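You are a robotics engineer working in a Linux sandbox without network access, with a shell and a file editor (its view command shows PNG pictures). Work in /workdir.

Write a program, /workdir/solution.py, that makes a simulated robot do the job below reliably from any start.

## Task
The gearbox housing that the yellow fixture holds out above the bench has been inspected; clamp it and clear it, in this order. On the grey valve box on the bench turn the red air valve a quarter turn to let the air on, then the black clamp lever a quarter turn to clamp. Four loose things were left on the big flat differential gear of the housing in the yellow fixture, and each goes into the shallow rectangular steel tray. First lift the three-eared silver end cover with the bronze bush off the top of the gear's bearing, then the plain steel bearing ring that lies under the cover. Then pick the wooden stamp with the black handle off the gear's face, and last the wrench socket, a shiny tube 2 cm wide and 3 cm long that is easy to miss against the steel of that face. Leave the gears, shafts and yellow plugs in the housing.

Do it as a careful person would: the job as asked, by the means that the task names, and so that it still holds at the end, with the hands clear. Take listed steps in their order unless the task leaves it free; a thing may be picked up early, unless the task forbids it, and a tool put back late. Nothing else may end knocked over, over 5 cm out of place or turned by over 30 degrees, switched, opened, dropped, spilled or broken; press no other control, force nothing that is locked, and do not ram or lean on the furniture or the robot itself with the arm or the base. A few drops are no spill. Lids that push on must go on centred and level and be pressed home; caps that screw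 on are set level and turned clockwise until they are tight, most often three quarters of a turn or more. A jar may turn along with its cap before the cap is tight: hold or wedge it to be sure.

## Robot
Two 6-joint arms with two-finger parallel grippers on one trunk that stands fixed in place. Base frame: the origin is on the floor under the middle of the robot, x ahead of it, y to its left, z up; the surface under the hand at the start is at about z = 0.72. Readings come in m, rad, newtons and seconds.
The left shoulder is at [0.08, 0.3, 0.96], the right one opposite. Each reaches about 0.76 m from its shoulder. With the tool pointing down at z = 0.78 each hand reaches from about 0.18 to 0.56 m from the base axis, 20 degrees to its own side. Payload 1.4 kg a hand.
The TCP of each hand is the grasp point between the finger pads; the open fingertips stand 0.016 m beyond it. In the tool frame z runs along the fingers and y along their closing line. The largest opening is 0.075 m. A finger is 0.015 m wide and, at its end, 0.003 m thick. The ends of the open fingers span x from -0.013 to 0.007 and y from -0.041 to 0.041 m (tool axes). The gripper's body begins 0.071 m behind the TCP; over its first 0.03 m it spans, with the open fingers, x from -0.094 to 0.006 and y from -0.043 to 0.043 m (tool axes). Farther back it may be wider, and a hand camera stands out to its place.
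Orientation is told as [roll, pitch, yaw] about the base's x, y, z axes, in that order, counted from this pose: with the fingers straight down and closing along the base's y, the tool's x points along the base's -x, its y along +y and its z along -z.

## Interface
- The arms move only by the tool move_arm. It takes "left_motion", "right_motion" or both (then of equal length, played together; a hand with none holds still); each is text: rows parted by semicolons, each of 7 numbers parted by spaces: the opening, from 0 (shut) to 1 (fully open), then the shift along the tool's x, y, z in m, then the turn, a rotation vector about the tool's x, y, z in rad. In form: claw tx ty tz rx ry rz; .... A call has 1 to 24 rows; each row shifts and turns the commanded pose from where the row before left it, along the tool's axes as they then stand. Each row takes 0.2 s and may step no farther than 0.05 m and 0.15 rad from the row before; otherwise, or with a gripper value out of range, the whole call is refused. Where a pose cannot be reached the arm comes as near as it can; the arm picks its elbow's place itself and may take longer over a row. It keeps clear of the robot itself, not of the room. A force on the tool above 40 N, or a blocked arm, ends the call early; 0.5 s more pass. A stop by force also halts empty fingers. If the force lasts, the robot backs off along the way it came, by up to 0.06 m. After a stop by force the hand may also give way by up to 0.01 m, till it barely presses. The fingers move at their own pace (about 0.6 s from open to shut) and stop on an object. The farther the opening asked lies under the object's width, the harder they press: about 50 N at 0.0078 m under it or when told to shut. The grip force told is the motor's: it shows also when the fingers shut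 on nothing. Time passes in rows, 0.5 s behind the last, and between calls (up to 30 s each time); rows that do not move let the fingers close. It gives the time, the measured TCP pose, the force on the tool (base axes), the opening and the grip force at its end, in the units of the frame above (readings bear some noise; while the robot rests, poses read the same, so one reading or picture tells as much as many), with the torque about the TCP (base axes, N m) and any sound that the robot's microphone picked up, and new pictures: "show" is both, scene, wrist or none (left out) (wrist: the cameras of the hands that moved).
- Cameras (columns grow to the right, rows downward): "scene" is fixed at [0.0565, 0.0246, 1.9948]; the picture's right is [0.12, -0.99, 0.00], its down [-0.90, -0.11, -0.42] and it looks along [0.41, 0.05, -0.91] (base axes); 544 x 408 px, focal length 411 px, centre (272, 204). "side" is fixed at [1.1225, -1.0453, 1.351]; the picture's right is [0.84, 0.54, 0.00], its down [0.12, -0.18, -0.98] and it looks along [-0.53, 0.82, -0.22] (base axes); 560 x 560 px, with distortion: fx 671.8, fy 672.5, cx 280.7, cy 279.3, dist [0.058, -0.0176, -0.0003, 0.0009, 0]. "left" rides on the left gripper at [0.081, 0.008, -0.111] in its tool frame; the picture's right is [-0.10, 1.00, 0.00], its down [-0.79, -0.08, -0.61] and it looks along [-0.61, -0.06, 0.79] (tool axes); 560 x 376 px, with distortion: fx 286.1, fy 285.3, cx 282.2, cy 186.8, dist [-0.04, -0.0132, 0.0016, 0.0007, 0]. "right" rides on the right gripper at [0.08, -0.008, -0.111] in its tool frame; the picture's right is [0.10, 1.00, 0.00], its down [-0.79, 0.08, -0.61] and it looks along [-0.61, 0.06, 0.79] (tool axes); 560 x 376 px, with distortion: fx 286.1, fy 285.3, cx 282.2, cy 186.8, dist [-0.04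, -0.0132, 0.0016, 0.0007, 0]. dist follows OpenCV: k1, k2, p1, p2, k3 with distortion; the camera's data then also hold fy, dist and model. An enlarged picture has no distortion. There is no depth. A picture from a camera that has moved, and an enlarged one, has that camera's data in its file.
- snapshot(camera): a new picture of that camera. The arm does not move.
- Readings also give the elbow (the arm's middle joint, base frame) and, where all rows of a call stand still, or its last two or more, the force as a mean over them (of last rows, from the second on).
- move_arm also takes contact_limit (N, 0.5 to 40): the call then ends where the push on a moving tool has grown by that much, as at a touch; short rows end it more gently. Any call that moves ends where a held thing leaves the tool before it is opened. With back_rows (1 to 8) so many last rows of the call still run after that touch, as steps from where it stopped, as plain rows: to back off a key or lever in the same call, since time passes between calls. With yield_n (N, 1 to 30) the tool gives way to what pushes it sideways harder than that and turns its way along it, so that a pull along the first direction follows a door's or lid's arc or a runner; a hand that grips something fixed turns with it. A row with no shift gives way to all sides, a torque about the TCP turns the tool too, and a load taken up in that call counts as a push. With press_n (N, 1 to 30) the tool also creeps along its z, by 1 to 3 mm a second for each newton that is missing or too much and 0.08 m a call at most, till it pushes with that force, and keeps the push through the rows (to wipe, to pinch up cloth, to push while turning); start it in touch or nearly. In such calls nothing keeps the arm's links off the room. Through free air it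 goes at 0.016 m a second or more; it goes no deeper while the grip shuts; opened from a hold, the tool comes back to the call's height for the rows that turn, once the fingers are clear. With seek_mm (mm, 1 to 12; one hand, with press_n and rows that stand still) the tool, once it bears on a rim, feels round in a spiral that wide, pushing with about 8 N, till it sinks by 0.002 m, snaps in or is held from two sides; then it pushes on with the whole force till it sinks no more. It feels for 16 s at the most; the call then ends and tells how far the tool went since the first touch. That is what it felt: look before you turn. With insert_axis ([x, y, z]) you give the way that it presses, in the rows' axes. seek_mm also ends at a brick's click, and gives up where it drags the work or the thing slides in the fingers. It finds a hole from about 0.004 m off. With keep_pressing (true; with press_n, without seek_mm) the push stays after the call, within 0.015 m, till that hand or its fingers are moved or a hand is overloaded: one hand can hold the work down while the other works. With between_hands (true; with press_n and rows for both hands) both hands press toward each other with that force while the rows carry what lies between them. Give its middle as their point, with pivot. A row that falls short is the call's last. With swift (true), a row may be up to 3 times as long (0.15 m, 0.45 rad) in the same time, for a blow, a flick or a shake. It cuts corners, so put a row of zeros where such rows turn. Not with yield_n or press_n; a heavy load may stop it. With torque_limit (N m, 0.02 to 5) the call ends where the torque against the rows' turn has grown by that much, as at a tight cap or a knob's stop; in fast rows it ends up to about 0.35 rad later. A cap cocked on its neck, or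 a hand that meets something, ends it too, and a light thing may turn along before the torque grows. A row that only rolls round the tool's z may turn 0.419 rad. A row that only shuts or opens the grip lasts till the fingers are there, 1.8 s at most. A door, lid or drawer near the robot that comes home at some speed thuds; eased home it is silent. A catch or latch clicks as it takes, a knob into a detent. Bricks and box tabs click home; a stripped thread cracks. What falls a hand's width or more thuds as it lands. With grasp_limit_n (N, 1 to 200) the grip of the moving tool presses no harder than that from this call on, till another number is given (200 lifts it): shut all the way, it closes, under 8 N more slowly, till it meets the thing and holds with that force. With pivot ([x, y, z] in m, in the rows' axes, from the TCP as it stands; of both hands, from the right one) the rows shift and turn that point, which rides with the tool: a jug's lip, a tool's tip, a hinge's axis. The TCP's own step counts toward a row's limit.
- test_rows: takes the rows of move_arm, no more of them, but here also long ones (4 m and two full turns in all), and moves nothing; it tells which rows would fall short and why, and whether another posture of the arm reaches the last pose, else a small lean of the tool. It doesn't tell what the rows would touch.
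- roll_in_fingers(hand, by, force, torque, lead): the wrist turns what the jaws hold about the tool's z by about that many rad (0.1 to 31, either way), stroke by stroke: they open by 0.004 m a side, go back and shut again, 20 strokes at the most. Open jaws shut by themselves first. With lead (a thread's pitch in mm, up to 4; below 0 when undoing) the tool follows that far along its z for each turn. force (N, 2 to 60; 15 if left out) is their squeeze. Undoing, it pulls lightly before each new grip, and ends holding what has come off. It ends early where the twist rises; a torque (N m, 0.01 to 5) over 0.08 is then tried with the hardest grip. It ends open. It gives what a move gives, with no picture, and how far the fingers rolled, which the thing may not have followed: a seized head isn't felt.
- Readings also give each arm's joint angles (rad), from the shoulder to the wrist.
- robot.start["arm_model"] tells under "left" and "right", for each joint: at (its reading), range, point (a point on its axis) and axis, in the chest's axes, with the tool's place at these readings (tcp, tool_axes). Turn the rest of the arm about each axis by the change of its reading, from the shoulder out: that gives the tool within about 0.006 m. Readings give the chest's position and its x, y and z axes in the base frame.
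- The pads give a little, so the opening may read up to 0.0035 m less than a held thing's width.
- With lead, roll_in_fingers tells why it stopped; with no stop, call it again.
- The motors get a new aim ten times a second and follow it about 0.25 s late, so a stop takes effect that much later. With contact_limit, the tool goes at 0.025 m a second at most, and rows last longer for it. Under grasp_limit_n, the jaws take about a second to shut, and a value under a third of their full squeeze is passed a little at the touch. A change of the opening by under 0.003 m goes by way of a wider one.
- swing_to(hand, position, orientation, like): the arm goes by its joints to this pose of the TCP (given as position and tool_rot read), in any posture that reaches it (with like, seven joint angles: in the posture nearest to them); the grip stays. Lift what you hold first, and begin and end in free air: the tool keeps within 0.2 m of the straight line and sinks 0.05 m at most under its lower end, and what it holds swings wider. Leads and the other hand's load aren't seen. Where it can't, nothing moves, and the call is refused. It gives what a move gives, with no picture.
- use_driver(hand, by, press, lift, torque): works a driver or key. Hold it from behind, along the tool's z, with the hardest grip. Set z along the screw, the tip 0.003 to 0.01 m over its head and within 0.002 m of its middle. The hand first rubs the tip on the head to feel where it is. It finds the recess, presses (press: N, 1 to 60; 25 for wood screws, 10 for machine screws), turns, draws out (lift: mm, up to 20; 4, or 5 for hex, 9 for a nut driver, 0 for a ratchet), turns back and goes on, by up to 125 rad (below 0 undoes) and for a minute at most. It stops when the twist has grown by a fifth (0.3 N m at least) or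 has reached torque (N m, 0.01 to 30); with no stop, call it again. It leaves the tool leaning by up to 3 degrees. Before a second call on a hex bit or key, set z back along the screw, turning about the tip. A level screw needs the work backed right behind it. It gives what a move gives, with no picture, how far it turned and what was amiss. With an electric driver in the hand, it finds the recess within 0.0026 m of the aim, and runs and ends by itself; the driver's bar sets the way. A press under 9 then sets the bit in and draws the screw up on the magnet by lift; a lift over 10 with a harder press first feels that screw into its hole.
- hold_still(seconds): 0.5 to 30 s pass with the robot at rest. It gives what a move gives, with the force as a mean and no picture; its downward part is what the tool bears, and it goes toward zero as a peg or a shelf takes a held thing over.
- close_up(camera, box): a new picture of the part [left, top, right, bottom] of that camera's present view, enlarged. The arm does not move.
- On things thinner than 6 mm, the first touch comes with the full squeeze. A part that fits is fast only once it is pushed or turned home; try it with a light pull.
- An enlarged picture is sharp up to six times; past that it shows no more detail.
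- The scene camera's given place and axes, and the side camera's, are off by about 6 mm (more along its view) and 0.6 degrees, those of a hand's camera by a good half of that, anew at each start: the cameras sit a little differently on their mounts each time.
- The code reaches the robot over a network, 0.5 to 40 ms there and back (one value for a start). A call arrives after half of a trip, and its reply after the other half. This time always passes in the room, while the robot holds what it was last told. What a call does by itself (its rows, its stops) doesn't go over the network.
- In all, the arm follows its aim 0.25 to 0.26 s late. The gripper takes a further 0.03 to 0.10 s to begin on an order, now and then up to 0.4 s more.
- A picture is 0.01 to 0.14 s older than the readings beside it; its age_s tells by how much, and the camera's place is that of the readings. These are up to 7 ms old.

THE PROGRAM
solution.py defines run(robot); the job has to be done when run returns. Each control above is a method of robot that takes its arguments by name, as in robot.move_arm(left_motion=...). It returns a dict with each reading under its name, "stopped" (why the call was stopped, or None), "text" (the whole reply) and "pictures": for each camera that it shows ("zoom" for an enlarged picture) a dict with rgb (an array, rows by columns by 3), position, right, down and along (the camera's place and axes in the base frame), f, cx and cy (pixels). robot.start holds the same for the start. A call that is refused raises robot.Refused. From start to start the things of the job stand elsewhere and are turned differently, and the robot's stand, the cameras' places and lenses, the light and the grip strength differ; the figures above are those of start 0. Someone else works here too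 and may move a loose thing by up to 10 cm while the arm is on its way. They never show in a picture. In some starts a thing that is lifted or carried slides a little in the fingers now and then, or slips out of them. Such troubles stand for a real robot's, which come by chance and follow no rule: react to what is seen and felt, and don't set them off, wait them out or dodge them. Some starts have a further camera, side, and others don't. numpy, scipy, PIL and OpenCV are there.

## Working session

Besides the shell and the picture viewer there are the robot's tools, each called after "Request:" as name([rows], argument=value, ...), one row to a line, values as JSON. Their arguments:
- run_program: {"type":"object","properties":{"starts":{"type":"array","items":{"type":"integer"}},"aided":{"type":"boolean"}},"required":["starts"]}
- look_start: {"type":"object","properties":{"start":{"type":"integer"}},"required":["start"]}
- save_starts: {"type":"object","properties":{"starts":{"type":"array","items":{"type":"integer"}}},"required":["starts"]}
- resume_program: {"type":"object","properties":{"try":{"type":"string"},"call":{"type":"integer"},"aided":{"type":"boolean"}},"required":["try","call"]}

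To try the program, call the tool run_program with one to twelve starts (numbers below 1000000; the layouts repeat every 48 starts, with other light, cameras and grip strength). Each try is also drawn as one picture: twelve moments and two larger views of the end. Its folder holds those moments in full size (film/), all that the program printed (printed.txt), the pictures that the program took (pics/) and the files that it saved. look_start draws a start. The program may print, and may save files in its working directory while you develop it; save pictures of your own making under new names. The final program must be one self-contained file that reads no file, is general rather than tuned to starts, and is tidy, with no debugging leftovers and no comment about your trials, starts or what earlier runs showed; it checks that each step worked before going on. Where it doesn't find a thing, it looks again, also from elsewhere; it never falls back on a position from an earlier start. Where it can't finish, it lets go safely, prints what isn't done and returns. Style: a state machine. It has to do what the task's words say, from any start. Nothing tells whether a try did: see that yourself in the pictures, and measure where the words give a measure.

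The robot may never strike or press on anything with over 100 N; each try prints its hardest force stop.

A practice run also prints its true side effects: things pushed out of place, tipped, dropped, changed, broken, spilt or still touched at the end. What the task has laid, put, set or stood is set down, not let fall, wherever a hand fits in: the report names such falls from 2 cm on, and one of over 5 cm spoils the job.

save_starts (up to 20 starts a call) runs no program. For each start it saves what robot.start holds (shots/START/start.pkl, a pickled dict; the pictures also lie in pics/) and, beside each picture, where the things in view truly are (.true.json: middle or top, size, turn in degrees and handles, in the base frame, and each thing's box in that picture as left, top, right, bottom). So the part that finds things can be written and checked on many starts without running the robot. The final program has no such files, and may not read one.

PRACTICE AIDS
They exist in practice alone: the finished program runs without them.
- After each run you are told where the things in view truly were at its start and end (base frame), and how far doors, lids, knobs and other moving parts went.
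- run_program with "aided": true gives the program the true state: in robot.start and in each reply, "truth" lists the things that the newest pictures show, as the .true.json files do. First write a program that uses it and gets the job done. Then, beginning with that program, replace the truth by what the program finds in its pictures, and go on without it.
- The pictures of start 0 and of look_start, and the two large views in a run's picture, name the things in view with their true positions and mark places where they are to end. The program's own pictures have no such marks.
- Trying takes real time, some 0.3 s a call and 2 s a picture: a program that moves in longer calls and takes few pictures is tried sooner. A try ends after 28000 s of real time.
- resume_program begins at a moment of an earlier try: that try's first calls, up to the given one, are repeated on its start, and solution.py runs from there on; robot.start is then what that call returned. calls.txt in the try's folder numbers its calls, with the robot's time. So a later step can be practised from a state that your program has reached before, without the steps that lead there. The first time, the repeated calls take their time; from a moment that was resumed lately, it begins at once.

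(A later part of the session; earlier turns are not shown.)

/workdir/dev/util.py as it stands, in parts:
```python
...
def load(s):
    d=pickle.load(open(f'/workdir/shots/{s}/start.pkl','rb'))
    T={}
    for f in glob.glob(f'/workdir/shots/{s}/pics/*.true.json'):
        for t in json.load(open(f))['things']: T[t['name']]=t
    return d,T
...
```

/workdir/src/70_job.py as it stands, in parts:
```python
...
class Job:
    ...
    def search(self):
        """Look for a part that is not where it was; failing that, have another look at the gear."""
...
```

```bash
cd /workdir; awk '{t=$0; sub(/^\[ */,"",t); t=t+0; if (t>=131 && t<=140 || t>=164 && t<=172) print}' runs/051_start3009/moves.txt | cut -c1-210; echo; cat runs/051_start3009/log.txt | cut -c1-200 | tail -n +151 | grep -v "seek\|  move" | head -90
```

```text
[131.8] left 4 cmd [ 680.   246.2 1226.6] read-cmd [-4.6  2.8  4.8] [ 0.2 -0.1 -0.3] F [-8.5  1.1 -3.6] w 44.9 [0.05, 0.58, 0.0, 0.71, 0.4, 1.47, 0.02] []
[132.8] left 2 cmd [ 678.1  246.8 1220.7] read-cmd [-3.   2.6  9.6] [ 0.  -1.2 -0. ] F [5.7 1.  5.2] w 44.9 [0.05, 0.58, 0.0, 0.71, 0.4, 1.48, 0.02] []
[133.8] left 2 cmd [ 676.5  247.  1216.1] read-cmd [-2.1  2.4  7.8] [ 0.  -1.1 -0. ] F [-2.7  0.4 -1.9] w 44.9 [0.06, 0.59, 0.0, 0.72, 0.42, 1.48, 0.02] []
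[135.1] left 4 cmd [ 695.2  244.  1211.8] read-cmd [-0.6  3.  -5.6] [-0.   1.3  0.2] F [5.7 0.2 3.8] w 44.9 [0.06, 0.73, 0.0, 0.51, 0.51, 1.48, 0.02] []
[136.1] left 2 cmd [ 697.1  242.7 1217.9] read-cmd [-4.5  3.4 23.9] [-0.2 -3.   0.3] F [6.9 0.4 9.9] w 44.9 [0.06, 0.72, 0.0, 0.48, 0.46, 1.48, 0.02] []
[137.0] left 2 cmd [ 694.5  243.3 1210.3] read-cmd [-2.3  3.1 32.3] [-0.4 -5.2  0.3] F [-0.4  0.4  4. ] w 44.9 [0.06, 0.7, 0.0, 0.51, 0.43, 1.48, 0.02] []
[138.0] left 2 cmd [ 691.8  243.8 1202.8] read-cmd [-0.2  2.7 38.8] [-0.4 -6.7  0.2] F [7.3 0.7 8.3] w 44.9 [0.06, 0.7, 0.0, 0.5, 0.44, 1.48, 0.02] []
[138.9] left 2 cmd [ 688.8  244.4 1195.4] read-cmd [ 2.3  2.3 45. ] [-0.5 -8.3  0.1] F [2.8 0.1 4.7] w 44.9 [0.06, 0.7, 0.0, 0.51, 0.45, 1.48, 0.02] []
[164.9] left 4 cmd [ 678.7  250.6 1225.1] read-cmd [-2.2  2.   3.4] [ 0.1 -0.3  0. ] F [5.4 0.6 4.9] w 44.9 [0.04, 0.59, 0.0, 0.72, 0.39, 1.42, 0.01] []
[165.9] left 2 cmd [ 677.2  249.2 1221.2] read-cmd [-1.5  2.4  4.6] [ 0.1 -0.5  0.2] F [-0.9  0.2  0.2] w 44.9 [0.04, 0.59, 0.0, 0.72, 0.4, 1.42, 0.01] []
[167.4] left 4 cmd [ 694.1  245.1 1214.8] read-cmd [-1.8  3.9  0.7] [0.2 0.4 0.3] F [ 2.3 -0.7  3.1] w 44.9 [0.04, 0.72, 0.0, 0.5, 0.5, 1.42, 0.01] []
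[168.4] left 2 cmd [ 693.3  243.9 1213.2] read-cmd [-3.1  4.9 25.7] [ 0.2 -3.6  0.5] F [7.2 1.  9.6] w 44.9 [0.04, 0.72, 0.0, 0.47, 0.48, 1.42, 0.01] []
[169.3] left 2 cmd [ 690.6  244.3 1205.7] read-cmd [-3.   4.9 26.9] [ 0.6 -4.3  0.3] F [-0.2  0.8  3.5] w 44.9 [0.04, 0.7, 0.0, 0.51, 0.48, 1.42, 0.0] []
[170.3] left 2 cmd [ 687.6  244.7 1198.3] read-cmd [-2.   5.5 29.1] [ 0.6 -4.7  0.6] F [-2.5  1.5 -0.3] w 44.9 [0.04, 0.7, 0.0, 0.51, 0.51, 1.43, 0.0] []
[171.2] left 2 cmd [ 684.2  244.5 1191.1] read-cmd [-1.8  6.3 30.5] [ 0.8 -5.3  0.6] F [-5.1  1.5 -0.8] w 44.9 [0.04, 0.68, 0.0, 0.55, 0.51, 1.43, 0.0] []

[171.2] TROUBLE the fingers did not get the end cover
[171.2] STATE recover end cover real 241
[175.2] STATE view_gear end cover real 244
[177.1]   register gear 34 e 0.32 off [-20.8  -0.3  27.1] [ 0.4 -6.5  0.4] change [ 1.1 -0.4  4.3] [ 0.1 -1.1 -0.9] q [-0.1 -0.7 -0.4 -5.4 -0.4 -0.3] [-30.7   0.9   1.4]
[182.6]   register gear 35 e 0.40 off [-23.9   1.3  28.9] [ 0.7 -5.9  1.3] change [ 1.1  1.2 -2.9] [0.3 0.7 0.9] q [-0.1 -0.5 -0.3 -5.  -0.8 -1.3] [-30.2   2.6   2.8]
[182.6] STATE choose_grip end cover real 261
[182.6]   plan_grip end cover slide 0 [ 662.6  246.  1243.6] heading 1 dip 4 merit -0.1 room 12.3 gap -1.2 q [0.13, 0.7, 0.54, 0.5, 1.72, 0.03]
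[182.6] STATE approach end cover real 270
[190.0]   register gear 36 e 0.43 off [-30.2  -0.6  28.9] [ 1.7 -5.6 -0.8] change [-3.1 -2.  -1.7] [ 0.8  0.2 -1. ] q [ 0.3 -0.6 -0.  -5.  -1.2 -0.1] [-32.8   6.1   2.2]
[194.3]   register gear 38 e 0.41 off [-30.7  -0.6  28.2] [ 1.  -5.3 -0.6] change [-0.6  0.1 -0.8] [-0.6  0.3  0.5] q [ 0.3 -0.6 -0.  -4.8 -0.7 -0.5] [-33.3   4.5   2.9]
[194.3]   plan_grip end cover slide 0 [ 668.3  246.  1243.1] heading 3 dip 2 merit -5.5 room 10.6 gap -5.9 q [0.13, 0.73, 0.53, 0.44, 1.77, 0.02]
[194.3] STATE close_in end cover real 286
[202.1]   aim [ 651.5  245.1 1253.5] from [ 2.6 -0.5 -5.4] to [ 3.5  1.2 -0.7] dip 1.6 F [-2.8 -1.   0.3]
[207.6]   STOP stopped in row 2 (left hand): the arm was blocked (hand on something outside); the commanded pose is now the measured one
[207.6] TROUBLE the left arm stopped in row 2 (left hand): the arm was blocked (hand on something outside); the commanded pose is now the measured one
[207.6] STATE recover end cover real 301
[210.8] STATE view_gear end cover real 303
[212.8]   register gear 42 e 0.34 off [-20.6   0.1  27. ] [ 1.2 -6.5  0.7] change [3.4 0.2 4.1] [ 0.2 -1.1  0.1] q [ 0.4 -0.4  0.1 -6.2 -0.8 -0.6] [-34.    6.2   3.8]
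[217.5]   register gear 43 e 0.40 off [-25.2  -0.9  29.4] [ 1.2 -6.2  1.1] change [ 1.6 -0.8 -2.1] [0.  0.3 0.5] q [ 0.5 -0.3  0.2 -6.2 -0.8 -1. ] [-33.2   5.7   4. ]
[217.5] STATE choose_grip end cover real 320
[217.5]   plan_grip end cover slide 0 [ 662.5  245.  1243.1] heading 7 dip 2 merit -3.7 room 9.7 gap -4.5 q [0.16, 0.69, 0.59, 0.43, 1.87, 0.03]
[217.5] STATE approach end cover real 329
[224.3]   register gear 44 e 0.49 off [-30.5  -2.   29. ] [ 1.7 -5.8 -1.1] change [-2.6 -0.3 -0.4] [ 0.4  0.  -0.2] q [ 0.6 -0.4  0.3 -6.2 -1.  -0.8] [-35.4   7.8   3.9]
[228.2]   register gear 46 e 0.43 off [-30.4  -1.7  27.9] [ 1.4 -5.4 -1.3] change [ 0.   0.5 -1.4] [-0.3  0.5 -0.2] q [ 0.6 -0.4  0.3 -5.6 -0.7 -0.5] [-34.8   7.1   4.5]
[228.2]   plan_grip end cover slide 0 [ 662.5  245.  1243.1] heading 7 dip 2 merit -4.7 room 9.7 gap -4.5 q [0.16, 0.71, 0.57, 0.43, 1.87, 0.02]
[228.2] STATE close_in end cover real 346
[231.9]   aim [ 645.8  243.  1253.5] from [ 1.3 -0.6 -1.2] to [ 1.3 -0.6 -1.2] dip 1.1 F [-2.  -0.8  1.3]
[237.1]   aim [ 662.5  245.  1243.1] from [  1.3   3.6 -16.2] to [2.2 3.6 2. ] dip 2.8 F [-5.7 -1.1 -4. ]
[238.4]   jaws 0.0 0.0271 F [-0.4 -0.2  2.5]
[238.4] STATE lift end cover real 359
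[240.3]   STOP stopped in row 5 (left hand): the held thing left the tool; the commanded pose is now the measured one
[240.3] TROUBLE the left arm stopped in row 5 (left hand): the held thing left the tool; the commanded pose is now the measured one
[240.3] STATE recover end cover real 363
[241.5]   jaws 0.0 0.0 F [ 5.5 -0.3  3.5]
[244.6]   heard heard: thud
[244.6] STATE search end cover real 369
[246.7]   heard heard: thud
[246.7]     TRUTH bearing end cover [ 737.  231. 1198.] 8.0 tilt 52 [1.148, 1.247]
[246.7]     TRUTH inspection stamp [-177.  122.   59.] -157.0 tilt 91 [0.045, 0.072]
[246.7]   changes 49 0
[249.9]   changes 51 0
[253.1]   changes 53 0
[253.1]   recognise bearing end cover 54 spot [ 669.8  248.6 1161. ] foot [ 578.6  225.  1158.7] tilt 133 e 0.29
[253.1] STATE view_gear end cover real 415
[272.3]   register gear 61 e 0.29 off [-19.9  -0.5  27.1] [ 1.1 -6.3  0.4] change [ 2.1 -0.3  3.6] [-0.1 -0.6 -0.3] q [ 0.5 -0.2  0.3 -6.3 -0.6 -0.3] [-35.6   6.6   6.5]
[272.3] STATE search end cover real 459
[272.3]   changes 65 0
[283.9]   changes 67 0
[287.1]   changes 69 0
[287.1]   recognise bearing end cover 70 spot [ 669.8  248.6 1161. ] foot [ 578.5  226.1 1158.7] tilt 133 e 0.28
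[287.1] STATE view_bench bearing ring real 508
[308.9] STATE meet_tray bearing ring real 532
[316.4]   register tray 71 e 0.44 off [-22.  -15.2   6. ] [-0.  -6.3  1. ] change [ 1.3  0.9 -3. ] [-0.2  0.1  0. ] q [ 1.5 -0.9  0.1 -5.5 -0.1  0.5] [-26.3  12.1  -0.9]
[316.4] STATE view_gear bearing ring real 541
[322.8]   odd_spot [ 607.8  291.6 1161. ] 2.51
[322.8]   register gear 77 e 0.36 off [-18.3  -0.2  26.3] [ 0.8 -6.3  0.4] change [ 1.3  0.2 -0.6] [-0.3 -0.1 -0. ] q [ 0.5 -0.2  0.4 -6.6 -0.3 -0.3] [-35.1   5.9   6.1]
[330.0]   register gear 78 e 0.30 off [-26.9  -6.2  29.1] [ 1.8 -5.9  0.3] change [-2.9 -5.6 -0.7] [ 1.   0.4 -0. ] q [ 1.  -0.3  0.4 -6.  -0.9 -0.1] [-35.8   6.2   6.4]
[330.0] STATE choose_grip bearing ring real 564
[330.0]   plan_grip stamp slide 24 [ 597.7  210.2 1211.7] heading -19 dip 12 merit 24.9 room 16.1 gap 33.9 q [0.09, 0.42, 1.0, 0.47, 1.37, -0.05]
[330.0] STATE approach bearing ring real 619
[362.0]   register gear 79 e 0.24 off [-26.5  -3.9  30.8] [ 1.3 -6.1  1.5] change [1.5 1.6 2.1] [-0.3 -0.3 -0.3] q [ 0.9 -0.2  0.  -6.1 -0.7  0.3] [-35.2   7.    6.5]
[362.0] TROUBLE the stamp is not where it was
[362.0] STATE recover bearing ring real 650
[367.7] STATE view_gear bearing ring real 655
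[369.3]   odd_spot [ 607.8  291.6 1161. ] 2.52
[369.3]   register gear 86 e 0.36 off [-18.6  -0.   27.7] [ 0.3 -6.2  0.3] change [ 1.9  2.8 -0.1] [-1.2  0.1  0.3] q [ 1.  -0.1  0.2 -6.3  0.5 -0. ] [-34.5   6.8   7.3]
[380.1]   register gear 87 e 0.34 off [-22.9  -2.   28.2] [ 0.3 -6.5  0.9] change [ 0.8 -0.3 -2.6] [-0.1 -0.3  0.7] q [ 1.   0.1  0.3 -6.9  0.7 -0.7] [-35.7   6.    4.6]
[380.1] STATE choose_grip bearing ring real 686
[380.1]   plan_grip stamp slide 24 [ 597.7  210.2 1211.7] heading -19 dip 12 merit 24.9 room 16.0 gap 33.9 q [0.09, 0.41, 0.99, 0.5, 1.34, -0.04]
[380.1] STATE approach bearing ring real 711
[404.9]   register gear 88 e 0.27 off [-25.2   0.7  29.9] [ 0.1 -5.7  1.3] change [-2.4  2.2  2.8] [ 0.1  0.5 -1.4] q [ 0.9  0.1 -0.3 -5.8  0.5  0.5] [-36.1   8.4   7.5]
[404.9] TROUBLE the stamp is not where it was
[404.9] STATE recover bearing ring real 737
[409.8] STATE view_gear bearing ring real 741
[411.4]   odd_spot [ 607.8  291.6 1161. ] 2.56
[411.4]   register gear 95 e 0.34 off [-18.6   0.1  27.3] [ 0.3 -6.2  0.6] change [ 2.1 -1.7 -0.4] [ 0.1 -0.2  0.7] q [ 0.9  0.2 -0.1 -6.3  0.4 -0.1] [-35.4   6.8   6.9]
[418.4]   register gear 96 e 0.31 off [-21.8   1.4  27.6] [ 1.1 -6.6  0.9] change [ 1.6  3.1 -2.4] [ 0.6 -0.4  0.5] q [ 0.8  0.4 -0.1 -6.9 -0.4 -0.7] [-36.2  10.4   4.3]
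[418.4] STATE choose_grip bearing ring real 760
[418.4]   plan_grip stamp slide 24 [ 597.3  210.  1211.2] heading -13 dip 10 merit 24.8 room 18.0 gap 37.9 q [0.14, 0.37, 1.09, 0.4, 1.51, -0.0]
[418.4] STATE approach bearing ring real 778
[439.8]   register gear 97 e 0.33 off [-22.9   2.7  30.2] [ 1.  -6.6  0.7] change [1.2 1.4 1.7] [-0.1 -0.  -0.7] q [ 0.7  0.5 -0.5 -6.7 -0.3  0. ] [-35.   11.6   4.7]
[439.8] TROUBLE the stamp is not where it was
[439.8] STATE recover bearing ring real 800
[444.6] STATE view_gear bearing ring real 804
[446.1]   odd_spot [ 607.8  291.6 1161. ] 2.53
[446.1]   register gear 104 e 0.34 off [-14.7   1.2  25.7] [ 1.3 -6.5  1. ] change [ 0.6 -2.4 -0.5] [0.4 0.2 0.9] q [ 0.7  0.6 -0.4 -6.6 -0.7 -0.8] [-34.5   9.9   5.1]
[452.7]   register gear 105 e 0.32 off [-21.   -1.4  26.8] [ 1.5 -7.3  1.1] change [-0.7 -1.8 -1.6] [ 0.  -0.8  0.2] q [ 0.9  0.7 -0.5 -7.5 -0.6 -1. ] [-37.2   9.1   0.8]
[452.7] STATE choose_grip bearing ring real 822
[452.7]   plan_grip stamp slide 24 [ 597.3  210.1 1211.2] heading -16 dip 10 merit 24.7 room 17.1 gap 35.0 q [0.12, 0.38, 1.06, 0.44, 1.44, -0.01]
[452.7] STATE approach bearing ring real 837
```

```bash
cd /workdir; ls runs/051_start3009 | grep -v "^d0\|^d1\|^look" | head -20; grep -n "" runs/051_start3009/calls.txt | awk -F'[ :]+' 'NR>=95 && NR<=150' | cut -c1-260; python - <<'E'
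import pickle
s=pickle.load(open('/workdir/shots/0/start.pkl','rb'))
print(s['arm_model']['left'])
E
```

```text
calls.txt
film
film.png
log.txt
moves.txt
pics
printed.txt
solution.py
95:95 138.0 s move_arm
96:96 138.9 s move_arm
97:97 143.1 s move_arm
98:98 144.9 s move_arm
99:99 144.9 s snapshot
100:100 145.0 s close_up
101:101 147.0 s hold_still
102:102 147.1 s snapshot
103:103 149.6 s move_arm
104:104 150.7 s hold_still
105:105 150.7 s snapshot
106:106 155.6 s move_arm
107:107 156.7 s move_arm
108:108 157.8 s hold_still
109:109 157.8 s snapshot
110:110 160.8 s move_arm
111:111 161.8 s hold_still
112:112 161.8 s snapshot
113:113 164.9 s move_arm
114:114 165.9 s move_arm
115:115 167.4 s move_arm
116:116 168.4 s move_arm
117:117 169.3 s move_arm
118:118 170.3 s move_arm
119:119 171.2 s move_arm
120:120 175.2 s move_arm
121:121 177.1 s move_arm
122:122 177.1 s snapshot
123:123 177.2 s close_up
124:124 179.4 s hold_still
125:125 179.4 s snapshot
126:126 182.6 s move_arm
127:127 183.7 s hold_still
128:128 183.7 s snapshot
129:129 188.9 s move_arm
130:130 190.0 s move_arm
131:131 191.1 s hold_still
132:132 191.1 s snapshot
133:133 194.3 s move_arm
134:134 195.3 s hold_still
135:135 195.3 s snapshot
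136:136 198.3 s move_arm
137:137 199.2 s move_arm
138:138 200.2 s move_arm
139:139 201.2 s move_arm
140:140 202.1 s move_arm
141:141 203.4 s move_arm
142:142 204.8 s move_arm
143:143 206.2 s move_arm
144:144 207.6 s move_arm
145:145 210.8 s move_arm
146:146 212.8 s move_arm
147:147 212.8 s snapshot
148:148 212.9 s close_up
149:149 214.8 s hold_still
150:150 214.8 s snapshot
{'at': [0.00524, 0.13648, 0.0, 2.06333, 0.93567, 1.56591, -0.00471], 'range': [[-2.58309, 3.01942], [-1.53589, 2.05949], [0.0, 0.0], [0.03491, 3.05433], [-1.53589, 1.53589], [0.03491, 3.10669], [-2.05949, 2.05949]], 'point': [[0.06, 0.3, -0.0409], [0.08, 0.2999, 0.0], [0.08, 0.2999, 0.0], [0.1159, 0.2997, 0.2615], [0.3493, 0.2984, 0.1659], [0.3893, 0.2983, 0.0921], [0.35, 0.2983, 0.0566]], 'axis': [[0.0, 0.0, -1.0], [0.0053, 1.0, 0.0], [0.0, 0.0, 0.0], [0.0053, 1.0, 0.0], [0.0053, 1.0, 0.0], [1.0, -0.0053, 0.0061], [-0.006, 0.005, 1.0]], 'slides': [False, False, False, False, False, False, False], 'tcp': [0.3068, 0.2981, -0.0747], 'tool_axes': [[-0.9999, 0.01, -0.0061], [0.01, 0.9999, -0.0049], [0.006, -0.005, -1.0]]}
```

```bash
cd /workdir; cat > solution.py <<'E'
import numpy as np
def run(robot):
    def show(tag, r):
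        print(tag, r['time_s'], np.round(np.array(r['left_position'])*1000,1), r['left_tool_rot'], r['left_joint angles'], r['left_contact_force'], r['left_torque'], r['stopped'] if 'stopped' in r else '', [l for l in r['text'].split('\n') if not l.startswith(('left_', 'right_', 'chest', 'time_s', 'left joints', 'right joints'))] if 'text' in r else '')
    show('start', robot.start)
    show('still', robot.hold_still(seconds=1))
    for k in range(2):
        show('zeros', robot.move_arm(left_motion='0.6 0 0 0 0 0 0; 0.6 0 0 0 0 0 0', show='wrist'))
    print(robot.test_rows(left_motion='0.6 0 0 0 0 0 0; 0.6 0 0 0.002 0 0 0; 0.6 0 0 0.002 0 0 0; 0.6 0 0 0.002 0 0 0; 0.6 0 0 0.002 0 0 0; 0.6 0 0 0.002 0 0 0')['text'])
    for k in range(6):
        show('back', robot.move_arm(left_motion='0.6 0 0 -0.002 0 0 0; 0.6 0 0 0 0 0 0'))
    for k in range(9):
        show('fwd', robot.move_arm(left_motion='0.6 0 0 0.002 0 0 0; 0.6 0 0 0 0 0 0'))
E
```

```text
(no output)
```

Request:
resume_program(try="051_start3009", call=115, aided=true)

```text
start 3009: the program ran to its end; ended at 185 s after 19 calls; force stops 0; side effects: none; picture: runs/052_start3009/film.png
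truly, at the start (base frame, m): red air valve middle [0.63, -0.146, 0.794], turned to 0.0 degrees (shut 0.0, open 90.0); black clamp lever middle [0.646, -0.255, 0.794], turned to 90.0 degrees (shut 0.0, open 90.0); bearing end cover middle [0.68, 0.246, 1.227], turned -90.0 degrees; steel drip tray middle [0.382, -0.171, 0.732], turned -75.0 degrees; bearing outer ring middle [0.677, 0.249, 1.209], turned -90.0 degrees; inspection stamp middle [0.608, 0.208, 1.195], turned -59.0 degrees; socket middle [0.615, 0.29, 1.175], turned -90.0 degrees; taper roller bearing middle [0.61, 0.31, 0.735], turned -90.0 degrees; taper roller bearing middle [0.61, 0.23, 0.735], turned -60.0 degrees; taper roller bearing middle [0.61, 0.15, 0.735], turned -30.0 degrees; blue parts tray middle [0.66, 0.19, 0.729], turned -90.0 degrees; taper roller bearing middle [0.61, 0.07, 0.735], turned 0.0 degrees; differential gear middle [0.677, 0.249, 1.111], turned -39.0 degrees; plugs drawer middle [0.436, -0.07, 0.597], slid to 0.0 (shut 0.0, open 0.36); bolts drawer middle [0.436, -0.57, 0.597], slid to 0.0 (shut 0.0, open 0.36); short-pinion output shaft middle [0.732, 0.135, 1.082], turned -22.0 degrees
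truly, at the end (base frame, m): red air valve middle [0.646, -0.13, 0.794], turned to 90.0 degrees (shut 0.0, open 90.0); black clamp lever middle [0.63, -0.271, 0.794], turned to -0.0 degrees (shut 0.0, open 90.0); bearing end cover middle [0.68, 0.246, 1.227], turned -90.0 degrees; steel drip tray middle [0.382, -0.171, 0.732], turned -75.0 degrees; bearing outer ring middle [0.677, 0.249, 1.209], turned -90.0 degrees; inspection stamp middle [0.608, 0.209, 1.195], turned -59.0 degrees; socket middle [0.615, 0.29, 1.175], turned -90.0 degrees; bronze bush middle [0.68, 0.246, 1.238], slid to 0.0 (shut 0.0, open 0.011); differential gear middle [0.677, 0.249, 1.111], turned -39.0 degrees; short-pinion output shaft middle [0.732, 0.135, 1.082], turned -22.0 degrees; wide-gear output shaft middle [0.808, 0.261, 1.079], turned -5.0 degrees; gearbox housing middle [0.756, 0.218, 1.061], turned -39.0 degrees; yellow dust plug middle [0.793, 0.053, 1.151], turned -66.0 degrees; input shaft middle [0.836, 0.173, 1.125], turned 12.0 degrees; yellow dust plug middle [0.907, 0.227, 1.151], turned -66.0 degrees; yellow clamp jaw middle [0.954, 0.12, 1.191], slid to 0.0007 (shut -0.003, open 0.04)
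truly, parts that move: red air valve turns from 0 (shut) to 90 (open) degrees: 0 at the start, 0 to 90 on the way, 90 at the end; black clamp lever turns from 0 (shut) to 90 (open) degrees: 90 at the start, -0 to 90 on the way, -0 at the end; plugs drawer slides from 0 (shut) to 360 (open) mm: 0 at the start, 0 to 0 on the way, 0 at the end; bolts drawer slides from 0 (shut) to 360 (open) mm: 0 at the start, 0 to 0 on the way, 0 at the end; gauge power key slides from 0 (shut) to 2 (open) mm: -0 at the start, -0 to -0 on the way, -0 at the end; gauge plunger slides from 0 (shut) to 37 (open) mm: -0 at the start, -0 to -0 on the way, -0 at the end; gauge lifting lever turns from 0 (shut) to 60 (open) degrees: -0 at the start, -0 to -0 on the way, -0 at the end; bronze bush slides from 0 (shut) to 11 (open) mm: 0 at the start, 0 to 0 on the way, 0 at the end
k 171.6 [ 692.2  249.8 1248.3] [-0.534, -1.524, 0.342] [0.038, 0.675, 0.0, 0.565, 0.37, 1.417, 0.017] [-5.4, 0.6, -6.0] [0.0, -0.02, -0.03] None ['stops so far: 1']
back 172.6 [ 690.9  249.8 1248. ] [-0.551, -1.526, 0.36] [0.038, 0.656, 0.0, 0.604, 0.349, 1.417, 0.017] [-6.1, 0.6, -6.5] [-0.01, -0.06, 0.0] None ['stops so far: 1']
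back 173.5 [ 690.1  249.7 1247.5] [-0.555, -1.527, 0.363] [0.038, 0.648, 0.0, 0.623, 0.34, 1.417, 0.017] [-4.3, 0.4, -6.0] [-0.01, -0.07, -0.04] None ['stops so far: 1']
back 174.4 [ 689.   249.5 1247.3] [-0.562, -1.527, 0.372] [0.038, 0.634, 0.0, 0.648, 0.326, 1.417, 0.017] [-0.3, 0.7, -2.9] [-0.06, -0.07, -0.01] None ['stops so far: 1']
back 175.4 [ 686.3  249.7 1250.9] [-0.635, -1.534, 0.443] [0.038, 0.62, 0.0, 0.663, 0.318, 1.417, 0.017] [1.3, 0.2, -0.8] [0.0, -0.04, -0.02] None ['stops so far: 1']
back 176.3 [ 683.6  249.8 1252.1] [-0.655, -1.534, 0.463] [0.038, 0.602, 0.0, 0.688, 0.309, 1.417, 0.017] [2.4, 0.1, -1.0] [0.01, -0.07, -0.04] None ['stops so far: 1']
fwd 177.2 [ 683.5  249.8 1254.4] [-0.655, -1.534, 0.463] [0.038, 0.611, 0.0, 0.663, 0.326, 1.417, 0.017] [-0.1, -0.5, -0.4] [0.03, 0.03, -0.06] None ['stops so far: 1']
fwd 178.2 [ 683.7  249.9 1257.9] [-0.733, -1.539, 0.541] [0.038, 0.62, 0.0, 0.639, 0.337, 1.417, 0.017] [-2.0, 0.9, -2.3] [0.02, -0.01, 0.0] None ['stops so far: 1']
fwd 179.1 [ 683.7  249.7 1263.5] [-0.927, -1.547, 0.735] [0.038, 0.637, 0.0, 0.592, 0.358, 1.417, 0.017] [-0.1, 0.7, 0.7] [-0.01, 0.07, -0.02] None ['stops so far: 1']
fwd 180.1 [ 684.7  249.  1263.4] [-0.918, -1.546, 0.726] [0.04, 0.646, 0.0, 0.576, 0.365, 1.419, 0.017] [3.4, 0.2, 2.5] [0.02, 0.05, -0.01] None ['stops so far: 1']
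fwd 181.0 [ 687.3  248.7 1264.5] [-0.965, -1.546, 0.773] [0.04, 0.681, 0.0, 0.51, 0.394, 1.419, 0.017] [4.9, 0.4, 3.8] [-0.01, 0.1, -0.01] None ['stops so far: 1']
fwd 181.9 [ 690.3  248.5 1260.1] [-0.726, -1.54, 0.534] [0.04, 0.702, 0.0, 0.482, 0.412, 1.419, 0.017] [4.5, -0.2, 4.5] [0.0, 0.12, -0.03] None ['stops so far: 1']
fwd 182.9 [ 696.3  248.1 1253.1] [-0.59, -1.531, 0.398] [0.04, 0.752, 0.0, 0.408, 0.443, 1.419, 0.017] [8.3, 0.3, 4.8] [0.02, 0.12, -0.01] None ['stops so far: 1']
fwd 183.8 [ 699.8  247.9 1246.8] [-0.49, -1.519, 0.3] [0.042, 0.785, 0.0, 0.363, 0.469, 1.421, 0.017] [7.0, -0.1, 4.0] [-0.02, 0.12, -0.04] None ['stops so far: 1']
fwd 184.7 [ 698.   247.8 1255.5] [-0.665, -1.536, 0.473] [0.042, 0.803, 0.0, 0.305, 0.49, 1.421, 0.017] [2.9, 0.9, 1.9] [0.01, 0.04, -0.02] None ['stops so far: 1']
```

```bash
cd /workdir; cat runs/052_start3009/printed.txt | cut -c1-250
```

```text
start 167.2 [ 692.   250.  1251.8] [-0.508, -1.522, 0.317] [0.037, 0.707, 0.0, 0.489, 0.419, 1.417, 0.017] [3.4, 0.1, 3.9] [0.0, 0.15, -0.03] None ['stops so far: 1']
still 168.7 [ 694.4  250.1 1249.1] [-0.512, -1.522, 0.319] [0.037, 0.714, 0.0, 0.49, 0.41, 1.417, 0.017] [8.8, 0.0, 5.5] [0.03, 0.13, -0.07] None ['stops so far: 1']
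zeros 169.7 [ 694.4  250.1 1249.1] [-0.512, -1.522, 0.319] [0.038, 0.714, 0.0, 0.49, 0.41, 1.417, 0.017] [8.3, -0.3, 5.4] [0.01, 0.16, -0.03] None ['stops so far: 1']
zeros 170.6 [ 694.4  250.  1249. ] [-0.512, -1.522, 0.319] [0.038, 0.714, 0.0, 0.49, 0.41, 1.417, 0.017] [8.1, 0.4, 5.9] [-0.02, 0.13, -0.03] None ['stops so far: 1']
every row is in reach
back 171.6 [ 692.2  249.8 1248.3] [-0.534, -1.524, 0.342] [0.038, 0.675, 0.0, 0.565, 0.37, 1.417, 0.017] [-5.4, 0.6, -6.0] [0.0, -0.02, -0.03] None ['stops so far: 1']
back 172.6 [ 690.9  249.8 1248. ] [-0.551, -1.526, 0.36] [0.038, 0.656, 0.0, 0.604, 0.349, 1.417, 0.017] [-6.1, 0.6, -6.5] [-0.01, -0.06, 0.0] None ['stops so far: 1']
back 173.5 [ 690.1  249.7 1247.5] [-0.555, -1.527, 0.363] [0.038, 0.648, 0.0, 0.623, 0.34, 1.417, 0.017] [-4.3, 0.4, -6.0] [-0.01, -0.07, -0.04] None ['stops so far: 1']
back 174.4 [ 689.   249.5 1247.3] [-0.562, -1.527, 0.372] [0.038, 0.634, 0.0, 0.648, 0.326, 1.417, 0.017] [-0.3, 0.7, -2.9] [-0.06, -0.07, -0.01] None ['stops so far: 1']
back 175.4 [ 686.3  249.7 1250.9] [-0.635, -1.534, 0.443] [0.038, 0.62, 0.0, 0.663, 0.318, 1.417, 0.017] [1.3, 0.2, -0.8] [0.0, -0.04, -0.02] None ['stops so far: 1']
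back 176.3 [ 683.6  249.8 1252.1] [-0.655, -1.534, 0.463] [0.038, 0.602, 0.0, 0.688, 0.309, 1.417, 0.017] [2.4, 0.1, -1.0] [0.01, -0.07, -0.04] None ['stops so far: 1']
fwd 177.2 [ 683.5  249.8 1254.4] [-0.655, -1.534, 0.463] [0.038, 0.611, 0.0, 0.663, 0.326, 1.417, 0.017] [-0.1, -0.5, -0.4] [0.03, 0.03, -0.06] None ['stops so far: 1']
fwd 178.2 [ 683.7  249.9 1257.9] [-0.733, -1.539, 0.541] [0.038, 0.62, 0.0, 0.639, 0.337, 1.417, 0.017] [-2.0, 0.9, -2.3] [0.02, -0.01, 0.0] None ['stops so far: 1']
fwd 179.1 [ 683.7  249.7 1263.5] [-0.927, -1.547, 0.735] [0.038, 0.637, 0.0, 0.592, 0.358, 1.417, 0.017] [-0.1, 0.7, 0.7] [-0.01, 0.07, -0.02] None ['stops so far: 1']
fwd 180.1 [ 684.7  249.  1263.4] [-0.918, -1.546, 0.726] [0.04, 0.646, 0.0, 0.576, 0.365, 1.419, 0.017] [3.4, 0.2, 2.5] [0.02, 0.05, -0.01] None ['stops so far: 1']
fwd 181.0 [ 687.3  248.7 1264.5] [-0.965, -1.546, 0.773] [0.04, 0.681, 0.0, 0.51, 0.394, 1.419, 0.017] [4.9, 0.4, 3.8] [-0.01, 0.1, -0.01] None ['stops so far: 1']
fwd 181.9 [ 690.3  248.5 1260.1] [-0.726, -1.54, 0.534] [0.04, 0.702, 0.0, 0.482, 0.412, 1.419, 0.017] [4.5, -0.2, 4.5] [0.0, 0.12, -0.03] None ['stops so far: 1']
fwd 182.9 [ 696.3  248.1 1253.1] [-0.59, -1.531, 0.398] [0.04, 0.752, 0.0, 0.408, 0.443, 1.419, 0.017] [8.3, 0.3, 4.8] [0.02, 0.12, -0.01] None ['stops so far: 1']
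fwd 183.8 [ 699.8  247.9 1246.8] [-0.49, -1.519, 0.3] [0.042, 0.785, 0.0, 0.363, 0.469, 1.421, 0.017] [7.0, -0.1, 4.0] [-0.02, 0.12, -0.04] None ['stops so far: 1']
fwd 184.7 [ 698.   247.8 1255.5] [-0.665, -1.536, 0.473] [0.042, 0.803, 0.0, 0.305, 0.49, 1.421, 0.017] [2.9, 0.9, 1.9] [0.01, 0.04, -0.02] None ['stops so far: 1']
```

```bash
cd /workdir; cat > dev/r9.py <<'E'
import re,glob,sys,numpy as np
rows=[]
for d in sorted(glob.glob('../runs/0[345]*_start*')):
    try: L=open(d+'/log.txt').read().split('\n')
    except: continue
    st=None
    for i,l in enumerate(L):
        if 'plan_grip' in l: pg=l
        if 'STATE' in l: st=l.split('STATE')[1].split('real')[0].strip()
        if 'STATE close_in' in l:
            m=re.search(r'dip (-?\d+) merit (\S+) room (\S+) gap (\S+) q (\[.*\])',pg)
            if not m: continue
            aims=[];j=i+1;el=[]
            while j<len(L) and 'STATE' not in L[j]:
                a=re.search(r'aim .* from \[(.*?)\] to \[(.*?)\]',L[j])
                if a: aims.append((np.array(a[1].split(),float),np.array(a[2].split(),float)))
                e=re.search(r'elbow (\S+)',L[j])
                if e: el.append(float(e[1]))
                j+=1
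            tr=any('TROUBLE' in x for x in L[i:j])
            if aims: rows.append((d[8:],st,int(m[1]),float(m[2]),float(m[4]),eval(m[5])[2],el[-1] if el else 0,aims[-1][0],aims[-1][1],tr))
rows.sort(key=lambda r:r[5])
print(len(rows))
for r in rows[:45]: print('%-15s %-22s dip %2d merit %5.1f gap %5.1f q %.2f el %.2f'%r[:7], r[7], r[8], 'TROUBLE' if r[9] else '')
print('--- by gap')
rows.sort(key=lambda r:r[4])
for r in rows[:30]: print('%-15s %-22s dip %2d merit %5.1f gap %5.1f q %.2f el %.2f'%r[:7], r[7], r[8], 'TROUBLE' if r[9] else '')
E
cd dev; python r9.py
```

```text
342
051_start3009   close_in end cover     dip  4 merit   1.5 gap   0.2 q 0.52 el 0.50 [-1.3 -1.1 -1.4] [ 8.5 -2.9 -7.4] TROUBLE
051_start3009   close_in end cover     dip  4 merit   4.2 gap  -1.1 q 0.53 el 0.51 [-3.8 -0.3  8.2] [  2.2  -0.2 -26.3] TROUBLE
051_start3009   close_in end cover     dip  2 merit  -5.5 gap  -5.9 q 0.53 el 0.53 [ 2.6 -0.5 -5.4] [ 3.5  1.2 -0.7] TROUBLE
043_start103    close_in bearing ring  dip 22 merit  15.4 gap   7.9 q 0.54 el 0.53 [-4.5 -0.3 -5.8] [-2.8 -0.1  3.2] 
044_start11     close_in bearing ring  dip 22 merit  17.6 gap   6.1 q 0.54 el 1.75 [-4.3 -1.2 -1.5] [-2.2 -0.1  2.7] 
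045_start11     close_in bearing ring  dip 22 merit  18.2 gap   6.1 q 0.55 el 1.61 [-4.1  0.4 -7.1] [ 0.3 -0.6  0.9] 
043_start52     close_in end cover     dip  4 merit  11.4 gap   0.5 q 0.56 el 0.52 [ -1.2   1.  -10.3] [ 4.   0.4 -4. ] 
047_start259    close_in bearing ring  dip 18 merit   7.4 gap  -1.6 q 0.56 el 0.55 [-2.3  0.7 -6.7] [ 1.2 -0.1 -1.1] 
047_start52     close_in end cover     dip  4 merit  11.6 gap   0.8 q 0.56 el 0.49 [ -2.2  -0.3 -10.2] [ 4.1  1.6 -3.8] 
051_start3009   close_in end cover     dip  2 merit  -4.7 gap  -4.5 q 0.57 el 0.57 [  1.3   3.6 -16.2] [2.2 3.6 2. ] 
051_start3010   close_in bearing ring  dip 22 merit  19.5 gap   6.2 q 0.57 el 0.56 [-4.1  0.1 -5.8] [ 0.  -0.5 -1.4] 
040_start116    close_in end cover     dip  8 merit  22.0 gap   8.5 q 0.58 el 0.58 [-1.3  0.  -6. ] [ 0.4 -0.4 -2.5] 
043_start211    close_in bearing ring  dip 18 merit  15.6 gap   3.8 q 0.58 el 0.53 [-4.9 -1.3 -9. ] [-1.1 -0.5 -1. ] 
045_start19     close_in bearing ring  dip 18 merit   5.6 gap  -2.6 q 0.58 el 2.42 [-2.6 -1.2 -8.4] [ 3.  -0.6 -1.5] 
046_start25     close_in end cover     dip  8 merit  22.2 gap   8.5 q 0.58 el 0.59 [ -1.3  -0.5 -10.3] [ 1.2 -0.9 -1.4] 
043_start163    close_in bearing ring  dip 18 merit   7.4 gap  -2.5 q 0.61 el 0.62 [-3.2 -0.3 -7.8] [ 1.  -0.2 -2.3] 
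046_start21     close_in end cover     dip  6 merit  19.3 gap   4.9 q 0.61 el 0.64 [ 0.2  0.5 -6.4] [ 2.4  1.3 -2.3] 
041_start67     close_in bearing ring  dip 16 merit  17.6 gap   6.0 q 0.62 el 0.63 [-2.8  0.5 -8.4] [ 0.5  0.4 -0.9] 
043_start62     close_in bearing ring  dip 14 merit  17.9 gap   5.7 q 0.62 el 0.64 [-1.4 -0.6 -4.6] [-0.9 -0.8 -1.1] 
048_start39     close_in bearing ring  dip 26 merit  25.1 gap  18.9 q 0.62 el 0.66 [-2.5 -0.5 -2.2] [-0.8 -0.6  3. ] 
050_start3007   close_in end cover     dip  8 merit  23.5 gap   8.5 q 0.62 el 0.61 [-1.9  1.1 -7.2] [ 1.2 -0.5 -2.3] 
051_start3011   close_in bearing ring  dip 16 merit  18.9 gap   0.8 q 0.62 el 0.63 [-0.7 -1.1 -4.2] [-1.4 -0.9 -0.5] 
051_start3013   close_in bearing ring  dip 22 merit  23.4 gap   6.8 q 0.62 el 0.60 [-2.4 -1.1 -9.6] [ 0.8 -0.6 -2.2] 
043_start64     close_in end cover     dip  8 merit  23.7 gap   8.5 q 0.63 el 0.63 [-0.4  0.5 -7.5] [-0.7  0.6 -1.2] 
048_start42     close_in end cover     dip  8 merit  23.7 gap   8.5 q 0.63 el 0.64 [-1.1  0.6 -4.9] [ 0.2 -0.3 -2. ] 
049_start2      close_in end cover     dip  8 merit  23.4 gap   8.5 q 0.63 el 0.61 [-0.7  0.2 -6.4] [ 0.2 -0.1 -2. ] 
049_start2      close_in bearing ring  dip 14 merit  19.7 gap   1.1 q 0.63 el 0.84 [-1.9  0.9 -7.8] [-0.9 -0.   1. ] 
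041_start50     close_in bearing ring  dip 14 merit  20.0 gap   1.2 q 0.64 el 0.63 [-4.1  0.6 -8.4] [-0.9  0.5  0.9] 
041_start68     close_in end cover     dip  6 merit  21.3 gap   3.6 q 0.64 el 0.67 [ 0.7  0.1 -9.5] [ 4.4 -0.5 -5.5] 
041_start93     close_in end cover     dip  6 merit  21.1 gap   3.6 q 0.64 el 0.65 [  0.1   0.4 -10.4] [ 5.1 -0.2 -3.7] 
043_start52     close_in bearing ring  dip  8 merit  13.8 gap  -0.2 q 0.64 el 0.63 [-0.1 -1.5 -9.6] [ 1.1 -0.3  4.2] 
046_start31     close_in bearing ring  dip 14 merit  18.8 gap   6.3 q 0.64 el 0.65 [-3.3  0.5 -6.8] [-0.8  0.7  0.1] 
047_start37     close_in bearing ring  dip 24 merit  24.4 gap  12.9 q 0.64 el 0.65 [-4.2 -1.5 -5.3] [-1.2 -0.3 -0. ] 
048_start44     close_in bearing ring  dip 12 merit  22.9 gap   6.9 q 0.64 el 0.67 [-0.7  2.6 -5.8] [-3.5  2.5  3.5] 
050_start3006   close_in bearing ring  dip  8 merit  18.8 gap   6.3 q 0.64 el 0.64 [  2.8   2.4 -15.9] [ 2.4 -1.3 -0.3] 
045_start36     close_in bearing ring  dip 24 merit  25.3 gap  11.8 q 0.65 el 1.48 [-1.6 -2.5 -6. ] [-0.7 -0.1  1.3] 
045_start40     close_in end cover     dip 16 merit  25.8 gap  28.5 q 0.65 el 2.21 [-3.4 -0.5 -2.1] [-1.4 -0.3 -0.7] 
046_start21     close_in bearing ring  dip 14 merit  18.8 gap   6.6 q 0.65 el 0.65 [-2.9  1.3 -7.4] [ 0.6 -0.1 -1. ] 
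046_start25     close_in bearing ring  dip 14 merit  19.4 gap   3.5 q 0.65 el 0.66 [-0.2 -1.5 -5.5] [0.5 0.2 1.5] 
049_start19     close_in bearing ring  dip 16 merit  18.8 gap   6.5 q 0.65 el 1.64 [-4.1  0.4 -9.2] [-2.2  1.2 -0.7] 
051_start3011   close_in end cover     dip 10 merit  24.6 gap  13.4 q 0.65 el 0.63 [-2.5  0.  -8.1] [-1.3 -0.2 -1.5] 
051_start3012   close_in bearing ring  dip 24 merit  25.3 gap  12.0 q 0.65 el 0.68 [-0.9 -1.9 -3.8] [-0.4  0.3 -0.2] 
041_start50     close_in bearing ring  dip  4 merit  13.8 gap   4.3 q 0.66 el 0.66 [  2.3   1.6 -16.3] [  4.2  -2.1 -15.4] TROUBLE
041_start50     close_in stamp         dip 18 merit  26.3 gap  30.1 q 0.66 el 0.62 [-4.4  0.5 -5.8] [-1.3 -0.2  2.3] 
041_start68     close_in bearing ring  dip 12 merit  17.1 gap   4.7 q 0.66 el 0.64 [-2.8 -0.4 -7.7] [-0.9  0.7  1.1] 
--- by gap
051_start3009   close_in end cover     dip  2 merit  -5.5 gap  -5.9 q 0.53 el 0.53 [ 2.6 -0.5 -5.4] [ 3.5  1.2 -0.7] TROUBLE
051_start3009   close_in end cover     dip  2 merit  -4.7 gap  -4.5 q 0.57 el 0.57 [  1.3   3.6 -16.2] [2.2 3.6 2. ] 
045_start19     close_in bearing ring  dip 18 merit   5.6 gap  -2.6 q 0.58 el 2.42 [-2.6 -1.2 -8.4] [ 3.  -0.6 -1.5] 
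043_start163    close_in bearing ring  dip 18 merit   7.4 gap  -2.5 q 0.61 el 0.62 [-3.2 -0.3 -7.8] [ 1.  -0.2 -2.3] 
047_start259    close_in bearing ring  dip 18 merit   7.4 gap  -1.6 q 0.56 el 0.55 [-2.3  0.7 -6.7] [ 1.2 -0.1 -1.1] 
051_start3009   close_in end cover     dip  4 merit   4.2 gap  -1.1 q 0.53 el 0.51 [-3.8 -0.3  8.2] [  2.2  -0.2 -26.3] TROUBLE
043_start52     close_in bearing ring  dip  8 merit  13.8 gap  -0.2 q 0.64 el 0.63 [-0.1 -1.5 -9.6] [ 1.1 -0.3  4.2] 
050_start3007   close_in bearing ring  dip 12 merit  18.5 gap  -0.2 q 0.73 el 0.74 [-2.1 -0.1 -8. ] [ 0.3 -0.1 -0.5] 
040_start131    close_in bearing ring  dip  2 merit  11.9 gap  -0.1 q 0.71 el 0.70 [ 0.1  0.3 -6.5] [-0.1 -0.6 -0.1] 
041_start131    close_in bearing ring  dip  2 merit  11.9 gap  -0.0 q 0.69 el 0.72 [ 0.9 -0.6 -5.8] [ 0.1 -1.4 -0.9] 
047_start52     close_in bearing ring  dip  8 merit  15.0 gap   0.1 q 0.69 el 0.69 [-1.4  1.1 -8.2] [ 1.5 -0.3  0.8] 
050_start3001   close_in bearing ring  dip  4 merit  15.9 gap   0.1 q 0.69 el 0.69 [  0.8  -3.8 -11.2] [ 0.7 -1.9 -2. ] 
051_start3009   close_in end cover     dip  4 merit   1.5 gap   0.2 q 0.52 el 0.50 [-1.3 -1.1 -1.4] [ 8.5 -2.9 -7.4] TROUBLE
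043_start52     close_in end cover     dip  4 merit  11.4 gap   0.5 q 0.56 el 0.52 [ -1.2   1.  -10.3] [ 4.   0.4 -4. ] 
041_start93     close_in bearing ring  dip 10 merit  15.9 gap   0.6 q 0.68 el 0.70 [-1.7 -2.6 -3.2] [-2.3  1.1  0.4] 
047_start52     close_in end cover     dip  4 merit  11.6 gap   0.8 q 0.56 el 0.49 [ -2.2  -0.3 -10.2] [ 4.1  1.6 -3.8] 
051_start3011   close_in bearing ring  dip 16 merit  18.9 gap   0.8 q 0.62 el 0.63 [-0.7 -1.1 -4.2] [-1.4 -0.9 -0.5] 
040_start116    close_in bearing ring  dip 10 merit  16.2 gap   0.8 q 0.74 el 0.74 [-2.7 -0.9 -3.7] [-1.9  0.  -0.9] 
048_start42     close_in bearing ring  dip 14 merit  20.3 gap   1.0 q 0.70 el 0.82 [-0.5 -0.5 -4.6] [-0.7  0.7  0.2] 
049_start2      close_in bearing ring  dip 14 merit  19.7 gap   1.1 q 0.63 el 0.84 [-1.9  0.9 -7.8] [-0.9 -0.   1. ] 
049_start35     close_in bearing ring  dip 14 merit  19.9 gap   1.1 q 0.74 el 1.89 [-1.8  1.2 -1. ] [-1.8  1.2 -1. ] 
041_start50     close_in bearing ring  dip 14 merit  20.0 gap   1.2 q 0.64 el 0.63 [-4.1  0.6 -8.4] [-0.9  0.5  0.9] 
041_start115    close_in bearing ring  dip 14 merit  15.0 gap   2.0 q 0.69 el 0.68 [-3.1  1.4 -9.6] [-0.9  0.5 -0.1] 
045_start22     close_in bearing ring  dip 12 merit  17.9 gap   2.0 q 0.72 el 1.99 [-2.7  0.9 -5.9] [-0.5  1.2 -0.4] 
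043_start211    close_in bearing ring  dip 16 merit  21.2 gap   2.2 q 0.67 el 0.67 [ -1.6  -0.3 -11.2] [ 5.1 -1.8 -8.2] TROUBLE
043_start64     close_in bearing ring  dip 12 merit  18.0 gap   2.4 q 0.73 el 0.76 [ 0.3  0.2 -9.6] [ 2.1 -0.3 -2.8] 
048_start46     close_in bearing ring  dip  8 merit  19.4 gap   3.4 q 0.66 el 0.69 [  1.7   2.8 -13.5] [ 1.1 -1.5 -2. ] 
046_start25     close_in bearing ring  dip 14 merit  19.4 gap   3.5 q 0.65 el 0.66 [-0.2 -1.5 -5.5] [0.5 0.2 1.5] 
041_start68     close_in end cover     dip  6 merit  21.3 gap   3.6 q 0.64 el 0.67 [ 0.7  0.1 -9.5] [ 4.4 -0.5 -5.5] 
041_start93     close_in end cover     dip  6 merit  21.1 gap   3.6 q 0.64 el 0.65 [  0.1   0.4 -10.4] [ 5.1 -0.2 -3.7] 
```

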